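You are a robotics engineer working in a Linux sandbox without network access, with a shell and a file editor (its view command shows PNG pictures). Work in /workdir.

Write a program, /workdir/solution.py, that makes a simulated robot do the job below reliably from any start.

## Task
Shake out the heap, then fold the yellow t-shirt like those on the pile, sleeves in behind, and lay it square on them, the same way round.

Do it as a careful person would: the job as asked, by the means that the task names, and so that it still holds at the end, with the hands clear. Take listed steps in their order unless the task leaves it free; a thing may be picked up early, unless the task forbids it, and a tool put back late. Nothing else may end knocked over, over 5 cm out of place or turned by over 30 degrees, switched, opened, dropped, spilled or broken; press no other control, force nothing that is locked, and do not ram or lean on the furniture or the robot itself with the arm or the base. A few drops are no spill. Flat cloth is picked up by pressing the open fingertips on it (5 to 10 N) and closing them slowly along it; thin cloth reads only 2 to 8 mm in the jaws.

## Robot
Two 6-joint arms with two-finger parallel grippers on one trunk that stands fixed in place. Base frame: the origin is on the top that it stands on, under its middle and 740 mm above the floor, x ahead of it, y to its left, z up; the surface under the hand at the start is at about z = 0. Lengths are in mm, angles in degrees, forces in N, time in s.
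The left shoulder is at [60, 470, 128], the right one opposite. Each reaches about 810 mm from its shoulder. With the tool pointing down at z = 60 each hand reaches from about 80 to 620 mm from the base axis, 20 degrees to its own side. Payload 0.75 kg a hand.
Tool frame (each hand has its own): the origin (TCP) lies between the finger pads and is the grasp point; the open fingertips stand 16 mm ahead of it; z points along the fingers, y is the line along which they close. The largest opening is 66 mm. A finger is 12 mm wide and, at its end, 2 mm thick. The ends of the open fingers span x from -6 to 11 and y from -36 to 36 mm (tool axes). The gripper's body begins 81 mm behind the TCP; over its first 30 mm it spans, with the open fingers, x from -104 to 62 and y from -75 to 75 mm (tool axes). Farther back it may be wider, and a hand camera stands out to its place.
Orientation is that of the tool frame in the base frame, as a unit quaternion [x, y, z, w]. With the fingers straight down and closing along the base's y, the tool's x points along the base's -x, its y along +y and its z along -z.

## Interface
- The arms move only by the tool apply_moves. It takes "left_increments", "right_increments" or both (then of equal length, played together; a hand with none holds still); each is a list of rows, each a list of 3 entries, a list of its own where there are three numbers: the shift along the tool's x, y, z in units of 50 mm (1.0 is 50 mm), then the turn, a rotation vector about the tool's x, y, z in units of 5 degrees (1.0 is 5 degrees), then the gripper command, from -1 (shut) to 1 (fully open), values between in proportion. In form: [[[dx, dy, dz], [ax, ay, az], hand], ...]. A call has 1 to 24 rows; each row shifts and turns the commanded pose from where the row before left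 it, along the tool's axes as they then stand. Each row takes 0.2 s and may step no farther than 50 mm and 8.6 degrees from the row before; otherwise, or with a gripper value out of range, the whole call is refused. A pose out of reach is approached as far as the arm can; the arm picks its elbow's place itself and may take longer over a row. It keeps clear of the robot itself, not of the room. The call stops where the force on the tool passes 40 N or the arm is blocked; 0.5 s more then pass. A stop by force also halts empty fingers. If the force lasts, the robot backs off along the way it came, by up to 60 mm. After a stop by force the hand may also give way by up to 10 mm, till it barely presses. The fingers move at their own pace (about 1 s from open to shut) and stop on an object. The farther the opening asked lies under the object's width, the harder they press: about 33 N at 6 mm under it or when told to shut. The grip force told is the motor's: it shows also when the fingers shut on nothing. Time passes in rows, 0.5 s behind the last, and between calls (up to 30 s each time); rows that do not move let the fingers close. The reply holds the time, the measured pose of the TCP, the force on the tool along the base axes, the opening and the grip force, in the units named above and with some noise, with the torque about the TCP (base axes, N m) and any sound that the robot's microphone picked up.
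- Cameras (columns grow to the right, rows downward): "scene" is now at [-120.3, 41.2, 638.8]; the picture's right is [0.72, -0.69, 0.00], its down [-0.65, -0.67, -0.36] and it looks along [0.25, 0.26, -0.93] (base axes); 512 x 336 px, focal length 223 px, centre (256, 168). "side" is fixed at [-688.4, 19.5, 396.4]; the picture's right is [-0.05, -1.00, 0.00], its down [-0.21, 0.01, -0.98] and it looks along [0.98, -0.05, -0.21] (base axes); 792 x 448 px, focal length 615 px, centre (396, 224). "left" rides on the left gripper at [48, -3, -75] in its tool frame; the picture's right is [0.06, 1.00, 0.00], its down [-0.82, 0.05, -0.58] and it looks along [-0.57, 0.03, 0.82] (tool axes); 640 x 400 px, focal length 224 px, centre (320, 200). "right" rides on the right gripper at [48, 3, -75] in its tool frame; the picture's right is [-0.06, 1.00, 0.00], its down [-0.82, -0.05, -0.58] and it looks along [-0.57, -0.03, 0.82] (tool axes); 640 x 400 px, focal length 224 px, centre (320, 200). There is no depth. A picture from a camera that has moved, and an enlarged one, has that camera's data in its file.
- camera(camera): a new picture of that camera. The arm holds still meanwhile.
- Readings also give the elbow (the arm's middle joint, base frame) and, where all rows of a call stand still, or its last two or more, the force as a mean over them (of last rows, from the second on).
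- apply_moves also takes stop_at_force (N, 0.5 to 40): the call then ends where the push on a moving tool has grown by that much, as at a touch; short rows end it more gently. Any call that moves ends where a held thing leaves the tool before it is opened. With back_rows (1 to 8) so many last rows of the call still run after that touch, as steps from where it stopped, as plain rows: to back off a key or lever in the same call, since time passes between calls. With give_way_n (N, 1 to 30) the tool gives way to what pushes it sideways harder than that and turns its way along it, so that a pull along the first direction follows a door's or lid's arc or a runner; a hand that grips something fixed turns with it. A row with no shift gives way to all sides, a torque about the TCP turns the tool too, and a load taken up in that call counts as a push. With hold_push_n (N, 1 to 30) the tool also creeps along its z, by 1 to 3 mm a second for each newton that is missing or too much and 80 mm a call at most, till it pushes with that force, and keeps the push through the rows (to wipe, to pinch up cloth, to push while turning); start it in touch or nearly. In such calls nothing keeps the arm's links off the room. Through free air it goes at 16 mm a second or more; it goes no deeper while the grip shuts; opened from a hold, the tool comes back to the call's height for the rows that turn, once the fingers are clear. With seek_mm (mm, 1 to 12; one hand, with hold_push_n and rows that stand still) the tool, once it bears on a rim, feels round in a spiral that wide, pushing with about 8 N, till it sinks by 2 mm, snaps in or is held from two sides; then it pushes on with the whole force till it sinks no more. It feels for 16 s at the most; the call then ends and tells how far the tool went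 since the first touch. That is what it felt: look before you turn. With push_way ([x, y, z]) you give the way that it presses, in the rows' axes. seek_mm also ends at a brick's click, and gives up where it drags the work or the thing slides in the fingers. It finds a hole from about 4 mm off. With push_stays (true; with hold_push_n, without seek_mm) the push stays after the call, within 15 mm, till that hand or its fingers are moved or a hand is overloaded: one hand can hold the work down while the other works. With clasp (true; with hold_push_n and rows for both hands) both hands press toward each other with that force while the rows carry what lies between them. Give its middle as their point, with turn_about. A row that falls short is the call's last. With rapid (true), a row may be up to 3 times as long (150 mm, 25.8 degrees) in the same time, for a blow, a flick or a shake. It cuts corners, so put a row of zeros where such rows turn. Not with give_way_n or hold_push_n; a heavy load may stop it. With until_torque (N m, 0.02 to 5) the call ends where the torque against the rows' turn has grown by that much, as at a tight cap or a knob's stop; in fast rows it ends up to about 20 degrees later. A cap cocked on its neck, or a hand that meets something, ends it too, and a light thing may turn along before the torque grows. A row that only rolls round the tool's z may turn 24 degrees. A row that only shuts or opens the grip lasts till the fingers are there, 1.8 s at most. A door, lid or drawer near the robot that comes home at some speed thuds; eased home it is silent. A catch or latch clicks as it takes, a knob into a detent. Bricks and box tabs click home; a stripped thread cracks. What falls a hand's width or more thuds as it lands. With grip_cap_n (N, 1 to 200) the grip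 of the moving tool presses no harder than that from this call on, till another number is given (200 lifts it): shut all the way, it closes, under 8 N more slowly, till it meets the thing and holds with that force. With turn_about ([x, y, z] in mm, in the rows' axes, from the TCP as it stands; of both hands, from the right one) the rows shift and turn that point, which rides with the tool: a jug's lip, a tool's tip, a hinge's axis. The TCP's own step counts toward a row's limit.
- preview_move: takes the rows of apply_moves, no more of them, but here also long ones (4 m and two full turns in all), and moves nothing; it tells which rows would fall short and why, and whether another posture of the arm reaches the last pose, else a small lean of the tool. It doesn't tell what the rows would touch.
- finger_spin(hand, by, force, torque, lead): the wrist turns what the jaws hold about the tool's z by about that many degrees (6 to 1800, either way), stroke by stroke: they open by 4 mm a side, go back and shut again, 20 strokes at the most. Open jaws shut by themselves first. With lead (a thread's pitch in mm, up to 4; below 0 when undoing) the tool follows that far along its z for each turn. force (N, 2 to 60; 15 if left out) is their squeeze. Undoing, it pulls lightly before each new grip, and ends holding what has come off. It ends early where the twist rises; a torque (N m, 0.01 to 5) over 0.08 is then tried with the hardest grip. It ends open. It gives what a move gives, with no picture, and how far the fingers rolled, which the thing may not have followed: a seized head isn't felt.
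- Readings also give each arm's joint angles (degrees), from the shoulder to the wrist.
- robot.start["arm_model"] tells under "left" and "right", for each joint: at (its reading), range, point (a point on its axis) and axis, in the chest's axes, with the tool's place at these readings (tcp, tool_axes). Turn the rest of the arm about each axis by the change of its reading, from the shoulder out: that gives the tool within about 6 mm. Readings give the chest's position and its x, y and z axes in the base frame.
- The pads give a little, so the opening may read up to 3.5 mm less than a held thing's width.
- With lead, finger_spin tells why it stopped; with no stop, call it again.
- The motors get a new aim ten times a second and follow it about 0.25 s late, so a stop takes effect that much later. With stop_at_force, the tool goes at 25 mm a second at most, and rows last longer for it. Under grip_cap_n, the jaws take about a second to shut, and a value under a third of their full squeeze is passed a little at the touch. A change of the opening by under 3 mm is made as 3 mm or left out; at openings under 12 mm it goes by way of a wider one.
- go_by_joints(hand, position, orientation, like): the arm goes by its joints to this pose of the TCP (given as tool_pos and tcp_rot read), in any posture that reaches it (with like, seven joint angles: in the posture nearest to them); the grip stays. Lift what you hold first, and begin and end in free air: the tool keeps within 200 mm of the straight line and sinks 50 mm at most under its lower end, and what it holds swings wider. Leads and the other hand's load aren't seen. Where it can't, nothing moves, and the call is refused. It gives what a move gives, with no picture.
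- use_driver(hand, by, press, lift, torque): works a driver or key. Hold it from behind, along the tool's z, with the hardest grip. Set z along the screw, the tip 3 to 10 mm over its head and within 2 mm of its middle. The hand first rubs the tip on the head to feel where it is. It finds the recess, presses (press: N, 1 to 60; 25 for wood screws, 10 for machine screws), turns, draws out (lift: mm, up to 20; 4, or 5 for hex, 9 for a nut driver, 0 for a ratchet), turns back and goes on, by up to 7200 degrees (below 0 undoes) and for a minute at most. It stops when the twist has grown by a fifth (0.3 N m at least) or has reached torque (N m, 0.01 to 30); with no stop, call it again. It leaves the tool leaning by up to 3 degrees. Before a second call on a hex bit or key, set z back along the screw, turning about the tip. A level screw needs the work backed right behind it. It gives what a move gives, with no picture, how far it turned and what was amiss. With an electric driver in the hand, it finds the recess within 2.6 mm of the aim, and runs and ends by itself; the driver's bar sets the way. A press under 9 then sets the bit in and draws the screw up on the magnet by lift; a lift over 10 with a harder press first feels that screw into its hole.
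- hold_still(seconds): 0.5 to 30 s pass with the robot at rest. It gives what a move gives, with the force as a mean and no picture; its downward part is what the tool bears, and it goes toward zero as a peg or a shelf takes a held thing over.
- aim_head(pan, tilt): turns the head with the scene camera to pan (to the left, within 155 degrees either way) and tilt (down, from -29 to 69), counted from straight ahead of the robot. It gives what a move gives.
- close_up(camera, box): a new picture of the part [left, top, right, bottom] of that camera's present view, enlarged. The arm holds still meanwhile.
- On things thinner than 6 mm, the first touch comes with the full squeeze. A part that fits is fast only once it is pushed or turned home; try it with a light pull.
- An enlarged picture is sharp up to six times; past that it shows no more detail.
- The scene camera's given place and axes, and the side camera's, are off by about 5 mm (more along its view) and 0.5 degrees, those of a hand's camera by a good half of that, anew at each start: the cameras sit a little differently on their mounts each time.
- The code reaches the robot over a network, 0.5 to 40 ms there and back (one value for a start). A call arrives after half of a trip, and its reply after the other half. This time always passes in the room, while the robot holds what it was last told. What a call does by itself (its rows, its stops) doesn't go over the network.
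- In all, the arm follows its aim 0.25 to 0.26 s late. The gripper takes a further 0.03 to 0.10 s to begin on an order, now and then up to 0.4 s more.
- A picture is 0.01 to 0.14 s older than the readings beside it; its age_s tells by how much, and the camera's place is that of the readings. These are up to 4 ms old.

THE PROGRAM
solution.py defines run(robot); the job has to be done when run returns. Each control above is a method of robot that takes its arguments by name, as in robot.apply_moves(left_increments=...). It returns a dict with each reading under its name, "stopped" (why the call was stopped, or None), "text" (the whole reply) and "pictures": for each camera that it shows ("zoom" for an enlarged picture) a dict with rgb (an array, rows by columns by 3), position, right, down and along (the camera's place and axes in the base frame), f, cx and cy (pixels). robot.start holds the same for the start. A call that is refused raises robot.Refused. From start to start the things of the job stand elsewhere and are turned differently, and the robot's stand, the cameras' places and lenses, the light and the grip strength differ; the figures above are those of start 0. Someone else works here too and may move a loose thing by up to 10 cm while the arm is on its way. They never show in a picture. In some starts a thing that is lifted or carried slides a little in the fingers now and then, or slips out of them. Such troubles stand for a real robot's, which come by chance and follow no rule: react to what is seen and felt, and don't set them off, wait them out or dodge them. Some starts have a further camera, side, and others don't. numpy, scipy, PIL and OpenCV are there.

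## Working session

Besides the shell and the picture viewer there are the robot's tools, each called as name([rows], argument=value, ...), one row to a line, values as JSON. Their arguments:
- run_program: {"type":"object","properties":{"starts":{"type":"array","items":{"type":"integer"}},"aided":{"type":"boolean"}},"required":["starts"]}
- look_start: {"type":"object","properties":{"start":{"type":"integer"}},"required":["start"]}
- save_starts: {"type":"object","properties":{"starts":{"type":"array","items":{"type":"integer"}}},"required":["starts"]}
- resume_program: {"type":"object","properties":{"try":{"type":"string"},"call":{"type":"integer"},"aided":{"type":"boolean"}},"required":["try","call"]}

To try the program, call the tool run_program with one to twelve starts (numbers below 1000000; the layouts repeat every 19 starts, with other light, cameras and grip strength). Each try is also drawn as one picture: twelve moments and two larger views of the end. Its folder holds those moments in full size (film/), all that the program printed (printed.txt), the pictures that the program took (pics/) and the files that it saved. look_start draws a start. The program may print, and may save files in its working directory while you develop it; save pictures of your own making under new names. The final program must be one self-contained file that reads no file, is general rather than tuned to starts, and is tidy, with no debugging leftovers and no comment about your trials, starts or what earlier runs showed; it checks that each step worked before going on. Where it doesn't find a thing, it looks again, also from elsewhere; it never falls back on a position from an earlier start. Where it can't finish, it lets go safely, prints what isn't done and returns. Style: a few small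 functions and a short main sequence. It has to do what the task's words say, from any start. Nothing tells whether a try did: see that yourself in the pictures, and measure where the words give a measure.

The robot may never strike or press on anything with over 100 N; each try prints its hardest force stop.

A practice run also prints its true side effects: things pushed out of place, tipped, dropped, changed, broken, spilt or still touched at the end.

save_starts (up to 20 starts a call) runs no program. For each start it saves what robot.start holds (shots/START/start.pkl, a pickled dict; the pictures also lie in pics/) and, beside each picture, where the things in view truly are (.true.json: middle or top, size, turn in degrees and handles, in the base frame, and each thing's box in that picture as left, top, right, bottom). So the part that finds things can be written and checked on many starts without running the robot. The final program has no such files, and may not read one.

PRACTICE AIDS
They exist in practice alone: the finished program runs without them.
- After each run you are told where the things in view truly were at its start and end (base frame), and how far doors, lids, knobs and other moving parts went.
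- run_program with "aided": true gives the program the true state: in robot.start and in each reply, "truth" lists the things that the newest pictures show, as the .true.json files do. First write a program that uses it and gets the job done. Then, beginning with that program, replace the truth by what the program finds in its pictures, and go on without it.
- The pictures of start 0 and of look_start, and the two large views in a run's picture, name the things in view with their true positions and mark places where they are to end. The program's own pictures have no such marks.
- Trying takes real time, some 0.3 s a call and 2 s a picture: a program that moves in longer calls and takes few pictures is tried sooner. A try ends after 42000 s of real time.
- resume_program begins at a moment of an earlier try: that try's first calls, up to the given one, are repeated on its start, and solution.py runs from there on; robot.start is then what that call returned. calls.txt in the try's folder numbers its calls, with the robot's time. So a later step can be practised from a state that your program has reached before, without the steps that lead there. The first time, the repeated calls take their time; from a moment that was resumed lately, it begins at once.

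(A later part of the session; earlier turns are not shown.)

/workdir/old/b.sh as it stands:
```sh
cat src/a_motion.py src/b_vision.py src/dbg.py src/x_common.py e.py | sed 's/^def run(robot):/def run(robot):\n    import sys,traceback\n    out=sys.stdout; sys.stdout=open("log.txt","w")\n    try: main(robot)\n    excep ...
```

```bash
cd /workdir; cat b.sh; wc -l src/*.py
```

```text
cat src/a_motion.py src/b_vision.py src/c_hands.py src/d_task.py > final.py; cat final.py src/dbg.py e.py > solution.py
  291 src/a_motion.py
  252 src/b_vision.py
   86 src/c_hands.py
  341 src/d_task.py
   81 src/dbg.py
 1051 total
```

```bash
cd /workdir; cat src/d_task.py
```

```text
def calibrate(arms, eyes):
    """Touches the bare table with both hands and shifts the camera so that it sees them where they are read."""
    arms.park()
    eyes.look()
    cloth = GRID[eyes.cloth]
    for x in (450, 500, 400, 300, 200):
        spots = {"left": Spot(np.array([x, 200.0]), toward(-90)), "right": Spot(np.array([x, 20.0]), toward(90))}
        if all((np.linalg.norm(cloth - spot.place, axis=1) > 70).all() for spot in spots.values()):
            break
    else:
        return
    arms.grip.update({h: SHUT for h in HANDS})
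    touch_down(arms, {h: spots[h].place for h in HANDS}, {h: pinch_axes(h, spots[h], 25) for h in HANDS})
    errors = {}
    for hand in HANDS:
        tip, axes = arms.pose(hand)
        tip = at(tip + 2.5 * axes[:, 0], 0)
        seen = fingertip_in(eyes.close_up(tip[0] + [-90, 90], tip[1] + [-80, 80]), tip, axes)
        if seen is not None and np.linalg.norm(tip - seen) < 28:
            errors[hand] = tip - seen
    if errors:
        eyes.offset = np.mean(list(errors.values()), axis=0)
        arms.misread.update({h: (error - eyes.offset)[:2] for h, error in errors.items()})
    arms.by(HANDS, 80 * UP)


def survey(arms, eyes):
    """Clears the view and looks at the table, from other sides too if the pile or the shirt does not show."""
    arms.park()
    for pan in (0, -20, 20, 0):
        if pan != eyes.pan:
            eyes.turn_to(pan)
        eyes.look()
        if (eyes.find_pile() or eyes.pile) and blobs(eyes.cloth & ~eyes.pile_area):
            break
    return GRID[eyes.shirt()]


def farthest_corner(points, origin):
    """The spot at the corner farthest from `origin` that the left hand can pinch."""
    rest = points
    while len(rest):
        corner = rest[np.argmax(np.linalg.norm(rest - origin, axis=1))]
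        spot = spot_at(points, corner)
        if pinch_axes("left", spot) is not None:
            return spot
        rest = rest[np.linalg.norm(rest - corner, axis=1) > 90]
    raise Mishap("the shirt lies out of reach")


def trail_out(arms, eyes):
    """Shakes the shirt from the left hand and trails it out over the table. Gives the spot at its far end."""
    arms.by(["left"], 90 * UP).reach({"left": (200, 90, 630), "right": PARK["right"]}, 30)
    shake(arms, ["left"]).reach({"left": (140, 30, 540)}, 30).reach({"left": at(TRAIL_END, 35)}).run()
    eyes.look()
    return farthest_corner(GRID[eyes.shirt()], TRAIL_END)


def regrasp(arms, spot):
    pinch(release(arms, ["left"], 0.6), {"left": spot}, 0.4)


def pick_up(arms, eyes):
    """Takes the shirt in the left hand, a heap by its top and anything flatter by a corner, and then by its far end."""
    points = survey(arms, eyes)
    if np.linalg.norm(points - points.mean(0), axis=1).max() < 170:
        arms.grip["left"] = OPEN
        arms.reach({"left": at(eyes.raised(points.mean(0), 60.0), 175)}).by(["left"], -110 * UP).run()
        shut(arms, ["left"])
        if not arms.holding():
            release(arms, ["left"]).by(["left"], 70 * UP)
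            points = survey(arms, eyes)
    if not arms.holding():
        pinch(arms, {"left": farthest_corner(points, FAR_AHEAD)}, 0.5)
    regrasp(arms, trail_out(arms, eyes))


def take_by_ends(arms, eyes):
    """Trails the shirt out until it hangs at full length from the left hand; the right hand takes its far end."""
    for _ in range(4):
        spot = trail_out(arms, eyes)
        if np.linalg.norm(spot.place - TRAIL_END) > 445 and pinch_axes("right", spot) is not None:
            return pinch(arms, {"right": spot}, 0.4)
        regrasp(arms, spot)
    raise Mishap("the shirt does not hang out to its length")


def drape(arms):
    """Spreads the shirt between the hands, shakes it and draws it away from the robot over the table."""
    span = arms.span() + 8
    z, left, angle = (445, (168, 315), 84) if span > 400 else (510, (200, 260), 90)
    arms.by(HANDS, 60 * UP).reach(pair((270, 130), 90, z, span))
    shake(arms, HANDS).reach(pair(left - toward(angle) * span / 2, angle, z - 5, span))
    arms.reach(pair((535, 145), 90, 35, span), 20).reach(pair((635, 135), 90, 30, span), 38).run()


def next_hold(arms, eyes):
    """The spots of the draped shirt that the hands should change to: none if they have its hem, None if no change helps."""
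    eyes.look()
    cloth = eyes.shirt()
    points, tips = GRID[cloth], {h: arms.tip(h)[:2] + (10, 0) for h in HANDS}
    overlap, corners = fit_draped(cloth, tips["left"], tips["right"])
    if overlap < 0.86:
        return None
    hem, cuffs = sorted(corners[:2], key=lambda c: -c.place[1]), sorted(corners[2:], key=lambda c: c.free)
    on_hem, on_cuff = ([h for h in HANDS if any(np.linalg.norm(c.place - tips[h]) < 85 for c in kind)] for kind in (hem, cuffs))
    if len(on_hem) == 2:
        wanted = {}
    elif hem[0].free and hem[1].free:
        wanted = dict(zip(HANDS, hem))
    elif len(on_cuff) == 1 and cuffs[1].free:
        wanted = {OTHER[on_cuff[0]]: cuffs[1]}
    elif on_hem:
        wanted = {OTHER[on_hem[0]]: max(hem, key=lambda c: np.linalg.norm(c.place - tips[on_hem[0]]))}
    else:
        return None
    spots = {h: corner_near(points, corner.place, corner.way) for h, corner in wanted.items()}
    if any(spot is None or pinch_axes(h, spot) is None for h, spot in spots.items()):
        return None
    left, right = (spots[h].place if h in spots else tips[h] for h in HANDS)
    return spots if left[1] - right[1] > 90 and np.linalg.norm(left - right) > 230 else None


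def take_by_hem(arms, eyes):
    """From any hold with both hands, changes the hold until each hand has a corner of the hem."""
    tucks = 0
    for _ in range(9):
        drape(arms)
        spots = next_hold(arms, eyes)
        points = GRID[eyes.shirt()]
        if spots is None:
            release(arms, HANDS, 0.3).reach({"right": PARK["right"]})
            pinch(arms, {"left": farthest_corner(points, (1500, 700))}, 0.4)
            take_by_ends(arms, eyes)
        elif len(spots) == 2 and tucks < 2 and any(tucked_under(points, spot) for spot in spots.values()):
            tucks += 1
        else:
            if spots:
                pinch(release(arms, spots, 0.3), spots)
            if len(spots) != 1 and 250 < arms.span() < 370:
                return
    raise Mishap("the hem was not found")


def lay_out(arms):
    """Hangs the shirt by its hem and lays it flat, the collar away from the robot."""
    span = np.clip(arms.span() + 10, 310, 345)
    arms.by(HANDS, 60 * UP).reach(pair((340, 120), 90, 520, span), 50).reach(pair((610, 120), 90, 515, span), 90).run()
    arms.reach(pair((160, 126), 90, 35, span)).to(pair((100, 126), 90, 10, span)).run()
    release(arms, HANDS)


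def body_of(points):
    """The outline of the laid-out shirt along its centre line, and that line's t."""
    rough = Outline(points, 0.0)
    stations = rough.near + np.arange(30, 251, 20)
    middles = [rough.edges(s).mean() for s in stations]
    shape = Outline(points, math.degrees(math.atan(np.polyfit(stations, middles, 1)[0])))
    return shape, np.median([shape.edges(shape.near + s).mean() for s in range(30, 251, 20)])


def collar_of(shape, centre):
    """The t of the collar's middle, and by how much the far edge differs from the pattern's there."""
    ts = np.arange(-112.0, 113.0, 8.0)
    neckline = np.interp(abs(ts), HALF_PATTERN[:3:-1, 1], HALF_PATTERN[:3:-1, 0])
    fits = []
    for middle in centre + np.arange(-30.0, 31.0, 2.0):
        gaps = [shape.s[abs(shape.t - middle - t) < 3].max(initial=0) for t in ts] - neckline
        fits.append((abs(gaps - np.polyval(np.polyfit(ts, gaps, 1), ts)).mean(), middle))
    return min(fits)[::-1]


def lies_flat(shape, centre):
    widths = [np.ptp(shape.edges(shape.near + s)) for s in range(50, 231, 20)]
    collar, misfit = collar_of(shape, centre)
    return (322 < min(widths) and max(widths) < 385 and 452 < np.ptp(shape.ends(centre - 100)) < 505
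            and abs(collar - centre) < 17 and misfit < 3.5)


def print_offset(eyes, shape, centre):
    """How far the chest print lies off the centre line; None if it does not show."""
    marks = GRID[ink(eyes.plan, eyes.shirt()) > 0.12]
    s, t = marks @ shape.along - shape.near, marks @ shape.across - centre
    inked = np.histogram2d(s, t, bins=(10, 6), range=((240, 400), (-48, 48)))[0] > 1
    if inked.mean() < 0.3:
        return None
    return abs(np.percentile(t[(s > 235) & (s < 400) & (abs(t) < 75)], [15, 85]).mean())


def lay_face_up(arms, eyes):
    """Shakes the shirt out and lays it down until it is smooth and face up. Gives its outline and centre line.

    Begun anew from its left hem corner, it shows the same face again; from its right cuff, the other."""
    for _ in range(4):
        take_by_ends(arms, eyes)
        take_by_hem(arms, eyes)
        lay_out(arms)
        points = survey(arms, eyes)
        shape, centre = body_of(points)
        offset = print_offset(eyes, shape, centre)
        face_up = offset is not None
        if face_up and offset < 15 and lies_flat(shape, centre):
            return shape, centre
        pinch(arms, {"left": farthest_corner(points, (1500, -1000) if face_up else (200, 1500))}, 0.4)
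    raise Mishap("the shirt does not lie flat and face up")


def fold_sides_under(arms, eyes, shape, centre):
    """Lifts the shirt along its right fold line, so that this side hangs behind, and lays it over its own left side."""
    shoulder, hem = collar_of(shape, centre)[0] - 94, centre - 100
    pinch(arms, {"left": Spot(shape.place(shape.ends(shoulder)[1] - 18, shoulder), -shape.along),
                 "right": Spot(shape.place(shape.ends(hem)[0] + 13, hem), shape.along)})
    span, sweep = arms.span() + 6, np.array([244.0, 177.0])

    def line(ys, z):
        near = 615 - span
        return {"left": (near + math.sqrt(span**2 - (ys[0] - ys[1])**2), 15 + ys[0], z), "right": (near, 15 + ys[1], z + 8)}

    for tolerance in (11, 13, 18):
        arms.by(HANDS, 60 * UP).to(line(sweep - (243, 175), 385)).to(line(sweep, 205), step=30).run()
        for ys, z in (((145, 125), 145), ((92, 86), 75), ((32, 30), 24), ((0, 0), 10)):
            arms.to(line(ys, z), step=30)
        arms.run()
        eyes.look()
        excess = np.ptp(Outline(GRID[eyes.shirt()], 0.0).edges(428)) - STRIP_WIDTH
        if abs(excess) < tolerance:
            return release(arms, HANDS, -0.3)
        sweep = np.clip(sweep - 2 * excess, (196, 150), (285, 215))
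    raise Mishap("the sides did not fold to the pile's width")


def push_back(arms, eyes, dragged):
    """Pushes the pile's top shirt, with what lies on it, until its near edge is in its place again."""
    pile, angle = eyes.pile_for_arms()
    way = toward(angle)
    edge = pile - (FOLDED_LENGTH / 2 + 12) * way
    start = edge - (dragged + 35) * way
    axes = pinch_axes("right", Spot(start, way))
    if axes is None:
        raise Mishap("the pile is out of reach")
    arms.grip["right"] = OPEN
    arms.reach({"left": PARK["left"]}).to({"right": at(start, 150)}, {"right": axes}).to({"right": at(start, 50)}).run()
    arms.carry([{"right": at(place, 33)} for place in (start, edge)])
    arms.by(["right"], at(-30 * way, 0)).by(["right"], 130 * UP).reach({"right": at(edge + 120 * way, 190)})


def fold_onto_pile(arms, eyes):
    """Lifts the strip across its middle, its ends still on the table, and draws it onto the pile, the collar half on top."""
    strip = Outline(survey(arms, eyes))
    widths = [np.ptp(strip.edges(s)) for s in np.linspace(strip.near + 25, strip.far - 60, 14)]
    if not (465 < strip.length < 520 and 160 < min(widths) and max(widths) < 225):
        raise Mishap("the sides are not folded neatly")
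    if eyes.pile is None:
        raise Mishap("the pile is not to be seen")
    fold = (strip.near + strip.far) / 2 - 5
    right, left = strip.edges(fold)
    pinch(arms, {"left": Spot(strip.place(fold + 3, left - 27) + arms.misread["left"], -strip.across),
                 "right": Spot(strip.place(fold - 3, right + 25) + arms.misread["right"], strip.across)},
          OPEN, least_lean=25, level=4.0)
    span, tilt = arms.span() + 6, (arms.tip("left") - arms.tip("right"))[2] / 2

    def line(middle, angle, z):
        tips = pair(middle, angle + 90, z, span)
        return {"left": tips["left"] + tilt * UP, "right": tips["right"] - tilt * UP}

    for shift, z in ((25, 72), (120, 172), (165, 172), (-100, 160)):
        arms.to(line(strip.place(fold + shift, (right + left) / 2), strip.angle, z), step=35)
    pile, angle = eyes.target()
    # The trailing ends lag to the left, the more so the farther the pile is turned that way.
    way, aside = toward(angle), (8 + 0.4 * angle) * toward(angle - 90)
    arms.to(line(pile + 170 * way + 220 * toward(90 + min(angle, 0)), (strip.angle + angle) / 2, 172), step=35)
    arms.to(line(pile + 170 * way + aside + 12 * toward(angle - 90), angle, 168), step=35).run()
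    clear_of_mast = {"left": turned(tool_axes(angle - 90), at(toward(130), 0), 35), "right": tool_axes(angle + 90, 5)}
    arms.carry([line(pile + shift * way + aside, angle, z) for shift, z in OVER_PILE], clear_of_mast)
    dragged = eyes.pile_dragged()
    arms.carry([line(pile + (shift - dragged) * way, angle, z) for shift, z in ONTO_PILE])
    release(arms, HANDS, -0.1).by(HANDS, np.array([60.0, 0.0, 100.0]))
    if dragged > 12:
        push_back(arms, eyes, dragged)


def fault_on_pile(arms, eyes):
    """What is amiss with the shirt as it lies on the pile, or None."""
    arms.park()
    eyes.look()
    found = blobs(eyes.cloth)
    if len(found) != 1:
        return "the shirt did not stay on the pile"
    neck, clearness = collar_seam(eyes.on_pile(ink(eyes.plan, eyes.cloth)))
    if clearness < 0.016:
        return "the collar does not show"
    miss = neck - (FOLDED_LENGTH / 2, -4)
    eyes.miss = np.clip(eyes.miss + miss / 2, (-10, -24), (10, 24))
    tolerance = np.interp(arms.reply["time"], (AMPLE_TIME, 2 * AMPLE_TIME), (CLOSE_TOLERANCE, TOLERANCE))
    if abs(miss).max() > tolerance + 2:
        return "the collar is not in the middle of the far edge"
    # Lower layers appear shifted toward the camera, which is nearer and farther left than the pile.
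    beside = eyes.on_pile(found[0] & ~ndimage.binary_erosion(eyes.pile_area, iterations=2)) > 0.5
    if (abs(PILE_S[beside.any(1)] + 3).max(initial=0) > FOLDED_LENGTH / 2 + 5 + tolerance
            or abs(PILE_T[beside.any(0)] - 2).max(initial=0) > FOLDED_WIDTH / 2 + tolerance):
        return "the shirt stands out beyond the pile's edges"
    cloth = eyes.on_pile(found[0]) > 0.5
    width = PILE_T[cloth[PILE_S > 75].any(0)].max(initial=0) - PILE_T[cloth.any(0)].min(initial=0)
    if width > FOLDED_WIDTH + 4 + tolerance or CELL * cloth.any(1).sum() > FOLDED_LENGTH + 10 + tolerance:
        return "the shirt is larger than those on the pile"
    return None


def take_back(arms, eyes):
    """Takes the shirt off the pile by its left shoulder, then by its right hem corner, then by its left cuff."""
    eyes.look()
    if eyes.pile is None or blobs(eyes.cloth & ~eyes.pile_area, 28000):
        return pick_up(arms, eyes)
    pile, angle = eyes.pile_for_arms()
    pinch(arms, {"left": Spot(pile + 103 * toward(angle + 39), -toward(angle + 39))}, 0.4, level=45.0)
    for _ in range(2):
        regrasp(arms, trail_out(arms, eyes))


def run(robot):
    arms, eyes = Arms(robot), Eyes(robot)
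    folded = False
    for attempt in range(ATTEMPTS):
        try:
            if attempt == 0:
                calibrate(arms, eyes)
            (take_back if folded else pick_up)(arms, eyes)
            folded = False
            fold_sides_under(arms, eyes, *lay_face_up(arms, eyes))
            folded = True
            fold_onto_pile(arms, eyes)
            fault = fault_on_pile(arms, eyes)
        except (Mishap, robot.Refused) as mishap:
            fault = str(mishap)
            put_down(arms)
        if fault is None or arms.reply["time"] > TIME_FOR_ATTEMPTS:
            break
        print(f"This attempt failed: {fault}.")
    print("The shirt lies folded on the pile." if fault is None else f"Not done, it is not neatly folded on the pile: {fault}.")
```

```bash
cd /workdir; cat src/a_motion.py
```

```text
"""Shakes out a heaped t-shirt, folds it with the sleeves in behind, and lays it on the pile.

The shirt is regrasped until it hangs by its hem, and is laid out face up. It is then lifted along its right fold line
and laid down in a loop that turns both sides under. Last, it is lifted across its middle and drawn onto the pile.
Lengths are in mm and angles in degrees, in the base frame.
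"""
import math
import re
from collections import namedtuple

import cv2
import numpy as np
from scipy import ndimage
from scipy.spatial.transform import Rotation

ATTEMPTS, TIME_FOR_ATTEMPTS = 20, 1300.0
# How far the folded shirt may seem to differ from the pile; less while there is ample time to fold it anew.
TOLERANCE, CLOSE_TOLERANCE, AMPLE_TIME = 26.0, 19.0, 400.0
HANDS = ("left", "right")
OTHER = {"left": "right", "right": "left"}
OPEN, SHUT = 1.0, -1.0
PLAIN_ROW, RAPID_ROW = (49.5, 8.5), (146.0, 25.0)
UP = np.array([0.0, 0.0, 1.0])
PARK = {"left": np.array([350.0, 440.0, 215.0]), "right": np.array([330.0, -400.0, 185.0])}
FAR_AHEAD, TRAIL_END = np.array([1500.0, 140.0]), np.array([540.0, 400.0])
SHOULDER = {"left": np.array([60.0, 470.0, 128.0]), "right": np.array([60.0, -470.0, 128.0])}
UPPER_ARM, FOREARM, WRIST_TO_TIP, TCP_TO_TIP = 305.9, 300.0, 216.0, 16.0
# Balls round the gripper: x, y, z in tool axes from the fingertips, and radius.
GRIPPER = np.array([[-5, 0, -55, 28], [-8, 48, -108, 30], [-8, -48, -108, 30], [-60, 0, -122, 22], [-97, 0, -118, 26],
                    [45, 0, -93, 16], [-10, 0, -160, 36], [0, 0, -216, 45]], float)
# Bounds of the free room over the table.
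SIDE_WALL, BACK_WALL, SHELF_FRONT, SHELF_UNDERSIDE, RIGHT_FOOT_EDGE = 572.0, 675.0, 370.0, 640.0, -368.0

# The plan view of the table: its cell size, the height it is drawn at, and the place of each cell.
CELL, CLOTH_LEVEL = 2.0, 4.0
GRID = np.stack(np.meshgrid(np.arange(740, -140, -CELL), np.arange(620, -560, -CELL), indexing="ij"), -1)
# The parts of the table, as x and y ranges, that the plan is put together from.
TILES = [((-140, 700), (-560, 620)), ((200, 680), (-380, 20)), ((-80, 260), (-380, 20)), ((-20, 260), (-20, 380)),
         ((230, 680), (-20, 420))]
# The places, along and across the pile from its middle, at which it is drawn.
PILE_S = PILE_T = np.arange(-200, 201, CELL)

# The flat shirt, as (distance from the hem, distance from the centre line); its hem corners and cuffs, and where they point.
HALF_PATTERN = np.array([(0, 175), (288, 179), (285, 212), (375, 259), (450, 148), (488, 62), (478, 0)], float)
PATTERN = np.vstack([HALF_PATTERN, HALF_PATTERN[-2::-1] * [1, -1]])
CORNERS = np.array([[(0, 175), (-0.7, 0.7)], [(0, -175), (-0.7, -0.7)], [(350, 246), (0, 1)], [(350, -246), (0, -1)]])
FOLDED_LENGTH, FOLDED_WIDTH = 244.0, 215.0
# The sides are folded in a little farther than that, as they spread again when the shirt is lifted.
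STRIP_WIDTH = 192.0
# The way of the last fold, along the pile from its middle and in height. Any higher, and the sleeves swing out.
OVER_PILE, ONTO_PILE = ((90, 176), (35, 204), (-25, 170)), ((-81, 97), (-98, 66))

Corner = namedtuple("Corner", "place way free")
Spot = namedtuple("Spot", "place inward")


class Mishap(Exception):
    """A step did not work."""


def unit(v):
    v = np.asarray(v, float)
    return v / max(np.linalg.norm(v), 1e-9)


def heading(v):
    return math.degrees(math.atan2(v[1], v[0]))


def toward(angle):
    return np.array([math.cos(math.radians(angle)), math.sin(math.radians(angle))])


def wrap(angle, period=360.0):
    return (angle + period / 2) % period - period / 2


def at(xy, z):
    return np.array([xy[0], xy[1], z], float)


def tool_axes(yaw, lean=0.0):
    """Fingers down, then leaning toward the heading `yaw`; they close across that heading."""
    return Rotation.from_euler("ZY", [yaw, 180.0 - lean], degrees=True).as_matrix()


def turned(axes, about, angle):
    return Rotation.from_rotvec(unit(about) * angle, degrees=True).as_matrix() @ axes


def outward(hand, point):
    return heading(np.asarray(point)[:2] - SHOULDER[hand][:2])


def possible(hand, tip, axes, other=None):
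    """For each of several tool axes: whether the arm reaches the tip with them, clear of the room and the mast."""
    wrist = tip - WRIST_TO_TIP * axes[:, :, 2]
    w = wrist - SHOULDER[hand]
    far = np.linalg.norm(w, axis=1)
    good = (far > 150) & (far < UPPER_ARM + FOREARM - 10)
    far = np.clip(far, 150, UPPER_ARM + FOREARM - 10)
    waist, rise = np.arctan2(w[:, 1], w[:, 0]), np.arctan2(w[:, 2], np.hypot(w[:, 0], w[:, 1]))
    shoulder = math.radians(78.75) - rise - np.arccos((UPPER_ARM**2 + far**2 - FOREARM**2) / (2 * UPPER_ARM * far))
    slope = rise - np.arccos((FOREARM**2 + far**2 - UPPER_ARM**2) / (2 * FOREARM * far))
    forearm = np.stack([np.cos(slope) * np.cos(waist), np.cos(slope) * np.sin(waist), np.sin(slope)], 1)
    across = np.stack([-np.sin(waist), np.cos(waist), 0 * waist], 1)
    m = np.stack([np.cross(across, forearm), across, forearm], 1) @ axes
    twist = wrap(np.arctan2(m[:, 1, 2], m[:, 0, 2]), math.pi)
    bend = np.degrees(np.arctan2(m[:, 0, 2] * np.cos(twist) + m[:, 1, 2] * np.sin(twist), m[:, 2, 2]))
    good &= (shoulder < math.radians(68)) & (abs(twist) < 1.3) & (bend > -100) & (bend < 120) & (np.hypot(w[:, 0], w[:, 1]) > 110)
    good &= SHOULDER[hand][1] - (20 - 300 * np.sin(shoulder)) * np.sin(waist) + 50 * abs(np.cos(waist)) < SIDE_WALL
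    balls = [(tip + axes @ ball[:3], ball[3]) for ball in GRIPPER]
    if other is not None and np.linalg.norm(other[0] - tip) < 330:
        theirs = other[0] + GRIPPER[:, :3] @ other[1].T
        for centre, radius in balls:
            good &= (np.linalg.norm(centre[:, None] - theirs, axis=2) > radius + GRIPPER[:, 3] + 12).all(1)
    balls += [(wrist - back * forearm, 35) for back in (50, 100, 150, 200)]
    for centre, radius in balls:
        x, y, z = centre.T
        good &= (z > radius + 8 + min(tip[2], 0)) & (x + radius < BACK_WALL) & (y + radius < SIDE_WALL)
        good &= (x + radius < SHELF_FRONT) | (z + radius < SHELF_UNDERSIDE)
        good &= np.hypot(x + 0.15 * (z - 70), y) > radius + np.where(z < 125, 48, 35)
    return good


TILTS = Rotation.from_rotvec([at(toward(way) * tilt, 0) for tilt in range(0, 112, 3)
                              for way in np.linspace(0, 360, min(1 + 2 * tilt, 48), endpoint=False)], degrees=True).as_matrix()


def within_reach(hand, tip, axes, other=None):
    """The tool axes, tilted as little as the arm needs to bring the fingertips there."""
    for tilts in np.split(TILTS, [1, 250]):
        good = possible(hand, tip, axes @ tilts, other)
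        if good.any():
            return axes @ tilts[np.argmax(good)]
    return axes


def postures(poses):
    """The hands' (tip, axes), tilted as far as needed; the right hand makes room for the left."""
    found = {}
    for hand in sorted(poses):
        tip, axes = poses[hand]
        found[hand] = tip, within_reach(hand, tip, axes, found.get("left"))
    return found


def increment(start, end):
    """The shift of the TCP and the turn from one (tip, axes) to another, in the first one's axes."""
    shift = end[0] - start[0] - TCP_TO_TIP * (end[1] - start[1])[:, 2]
    return start[1].T @ shift, Rotation.from_matrix(start[1].T @ end[1]).as_rotvec(degrees=True)


def steps(start, end, limit):
    """Even steps of the hands from one set of poses to another, none longer than `limit` (mm, degrees)."""
    moves = {h: increment(start[h], end[h]) for h in end}
    count = max(1, math.ceil(np.max(np.linalg.norm(list(moves.values()), axis=2) / limit)))
    return [{h: (start[h][0] + (end[h][0] - start[h][0]) * part,
                 start[h][1] @ Rotation.from_rotvec(moves[h][1] * part, degrees=True).as_matrix()) for h in end}
            for part in np.arange(1, count + 1) / count]


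def natural(tips, lean=0.0):
    """Tool axes that face away from each hand's shoulder."""
    return {hand: tool_axes(outward(hand, tip), lean) for hand, tip in tips.items()}


def pair(middle, angle, z, span):
    """Places for both hands, the left one toward `angle` from their middle."""
    half = toward(angle) * span / 2
    return {"left": at(middle + half, z), "right": at(middle - half, z)}


class Arms:
    """Collects a path for the fingertips of both hands, in the base frame, and runs it."""

    def __init__(self, robot):
        self.robot = robot
        self.reply = robot.start
        self.grip = {h: OPEN if self.width(h) > 20 else SHUT for h in HANDS}
        self.aim = {h: self.pose(h) for h in HANDS}
        self.commanded = dict(self.aim)
        self.axes = {h: self.aim[h][1] for h in HANDS}
        self.misread = {h: np.zeros(2) for h in HANDS}
        self.path, self.adrift, self.sank = [], True, False

    def pose(self, hand):
        axes = Rotation.from_quat(self.reply[hand + "_tcp_rot"]).as_matrix()
        return self.reply[hand + "_tool_pos"] + TCP_TO_TIP * axes[:, 2], axes

    def tip(self, hand):
        return self.pose(hand)[0]

    def span(self):
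        return np.linalg.norm(self.tip("left") - self.tip("right"))

    def width(self, hand):
        return self.reply[hand + "_width"]

    def push(self, hand):
        return self.reply[hand + "_wrist_force"][2]

    def holding(self):
        return [h for h in HANDS if self.grip[h] == SHUT and self.width(h) > 0.6]

    def park(self):
        """Clears the table. After a stop the commanded poses are known only roughly, so they are set anew there."""
        self.reach(PARK).run()
        for hand, axes in natural(PARK).items() if self.adrift else ():
            self.reply = self.robot.go_by_joints(hand=hand, position=(PARK[hand] - TCP_TO_TIP * axes[:, 2]).tolist(),
                                                 orientation=Rotation.from_matrix(axes).as_quat().tolist())
            self.aim[hand] = self.commanded[hand] = self.pose(hand) if self.reply["stopped"] else (PARK[hand], axes)
        self.adrift = False

    def to(self, tips, axes=None, step=45.0):
        """Adds a straight leg of `step` mm a row. The hands keep their wished axes where they can."""
        self.axes.update(axes or {})
        limit = PLAIN_ROW if step < 50 else RAPID_ROW
        goals = postures({h: (np.array(p, float), self.axes[h]) for h, p in tips.items()})
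        for poses in steps(self.aim, goals, (step, 0.93 * limit[1])):
            for part in steps(self.aim, postures(poses), limit):
                self.add(part)
        return self

    def reach(self, tips, lean=0.0):
        return self.to(tips, natural(tips, lean))

    def by(self, hands, shift, step=45.0):
        return self.to({h: self.aim[h][0] + shift for h in hands}, step=step)

    def carry(self, route, axes=None):
        """Follows the route in short legs, each aimed beyond its end by as much as the soft arms then trail."""
        for tips in route:
            start = {h: self.tip(h) for h in tips}
            sinks = np.mean([start[h][2] - tips[h][2] for h in tips]) > 20
            count = math.ceil(max(np.linalg.norm(tips[h] - start[h]) for h in tips) / 36)
            for part in np.arange(1, count + 1) / count:
                # Friction holds the arms up as they begin to sink.
                most_sag, self.sank = 12 if sinks and not self.sank else 45, sinks
                lag = {h: np.clip(self.aim[h][0] - self.tip(h), -15, (15, 15, most_sag)) for h in tips}
                self.to({h: start[h] + part * (tips[h] - start[h]) + lag[h] for h in tips}, axes, 40).run()

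    def nudge(self, shifts):
        """Adds one short row without any turn."""
        return self.add({h: (self.aim[h][0] + shift, self.aim[h][1]) for h, shift in shifts.items()})

    def add(self, poses):
        if poses:
            self.path.append((poses, dict(self.grip)))
        self.aim = {**self.aim, **poses}
        return self

    def run(self):
        """Runs the path. It goes on after a row that fell short, or where the fingers let go of a fold that they only brushed."""
        path, self.path = self.path, []
        held = {h for h in self.holding() if self.width(h) < 20 and all(grip[h] == SHUT for _, grip in path)}
        trouble, breaks = None, 0
        while path and not trouble:
            trouble, done = self.send(path[:24])
            path = path[done:]
            if path and done < 24:
                breaks += 1
                trouble = trouble or ("the way is out of reach" if breaks > 12 else None)
                path[:1] = [(poses, path[0][1]) for poses in steps(self.commanded, path[0][0], PLAIN_ROW)]
            if not held <= set(self.holding()):
                trouble = "the shirt slipped out of the fingers"
        self.aim = dict(self.commanded)
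        if trouble:
            self.axes = {h: self.aim[h][1] for h in HANDS}
            raise Mishap(trouble)

    def send(self, path):
        """Runs one call; gives what stopped it, if anything, and the number of rows done."""
        rows, rapid, passed = {h: [] for poses, _ in path for h in poses}, False, []
        for poses, grip in path:
            for hand in rows:
                start, end = self.commanded[hand], poses.get(hand, self.commanded[hand])
                shift, spin = increment(start, end)
                rows[hand].append([(shift / 50).tolist(), (spin / 5).tolist(), grip[hand]])
                rapid |= np.linalg.norm(shift) > PLAIN_ROW[0] + 0.4 or np.linalg.norm(spin) > PLAIN_ROW[1] + 0.05
                self.commanded[hand] = end
            passed.append(dict(self.commanded))
        self.reply = self.robot.apply_moves(rapid=bool(rapid), **{h + "_increments": rows[h] for h in rows})
        stopped = self.reply["stopped"]
        row = re.search(r"row (\d+).*left the tool", stopped) if stopped else re.search(r"out of reach.*?row (\d+)", self.reply["text"])
        if row:
            self.commanded = passed[int(row[1]) - 1]
        for hand in rows:
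            if stopped or hand + " hand out of reach" in self.reply["text"]:
                self.commanded[hand], self.adrift = self.pose(hand), True
        return (None, int(row[1])) if row else (stopped, len(path))
```

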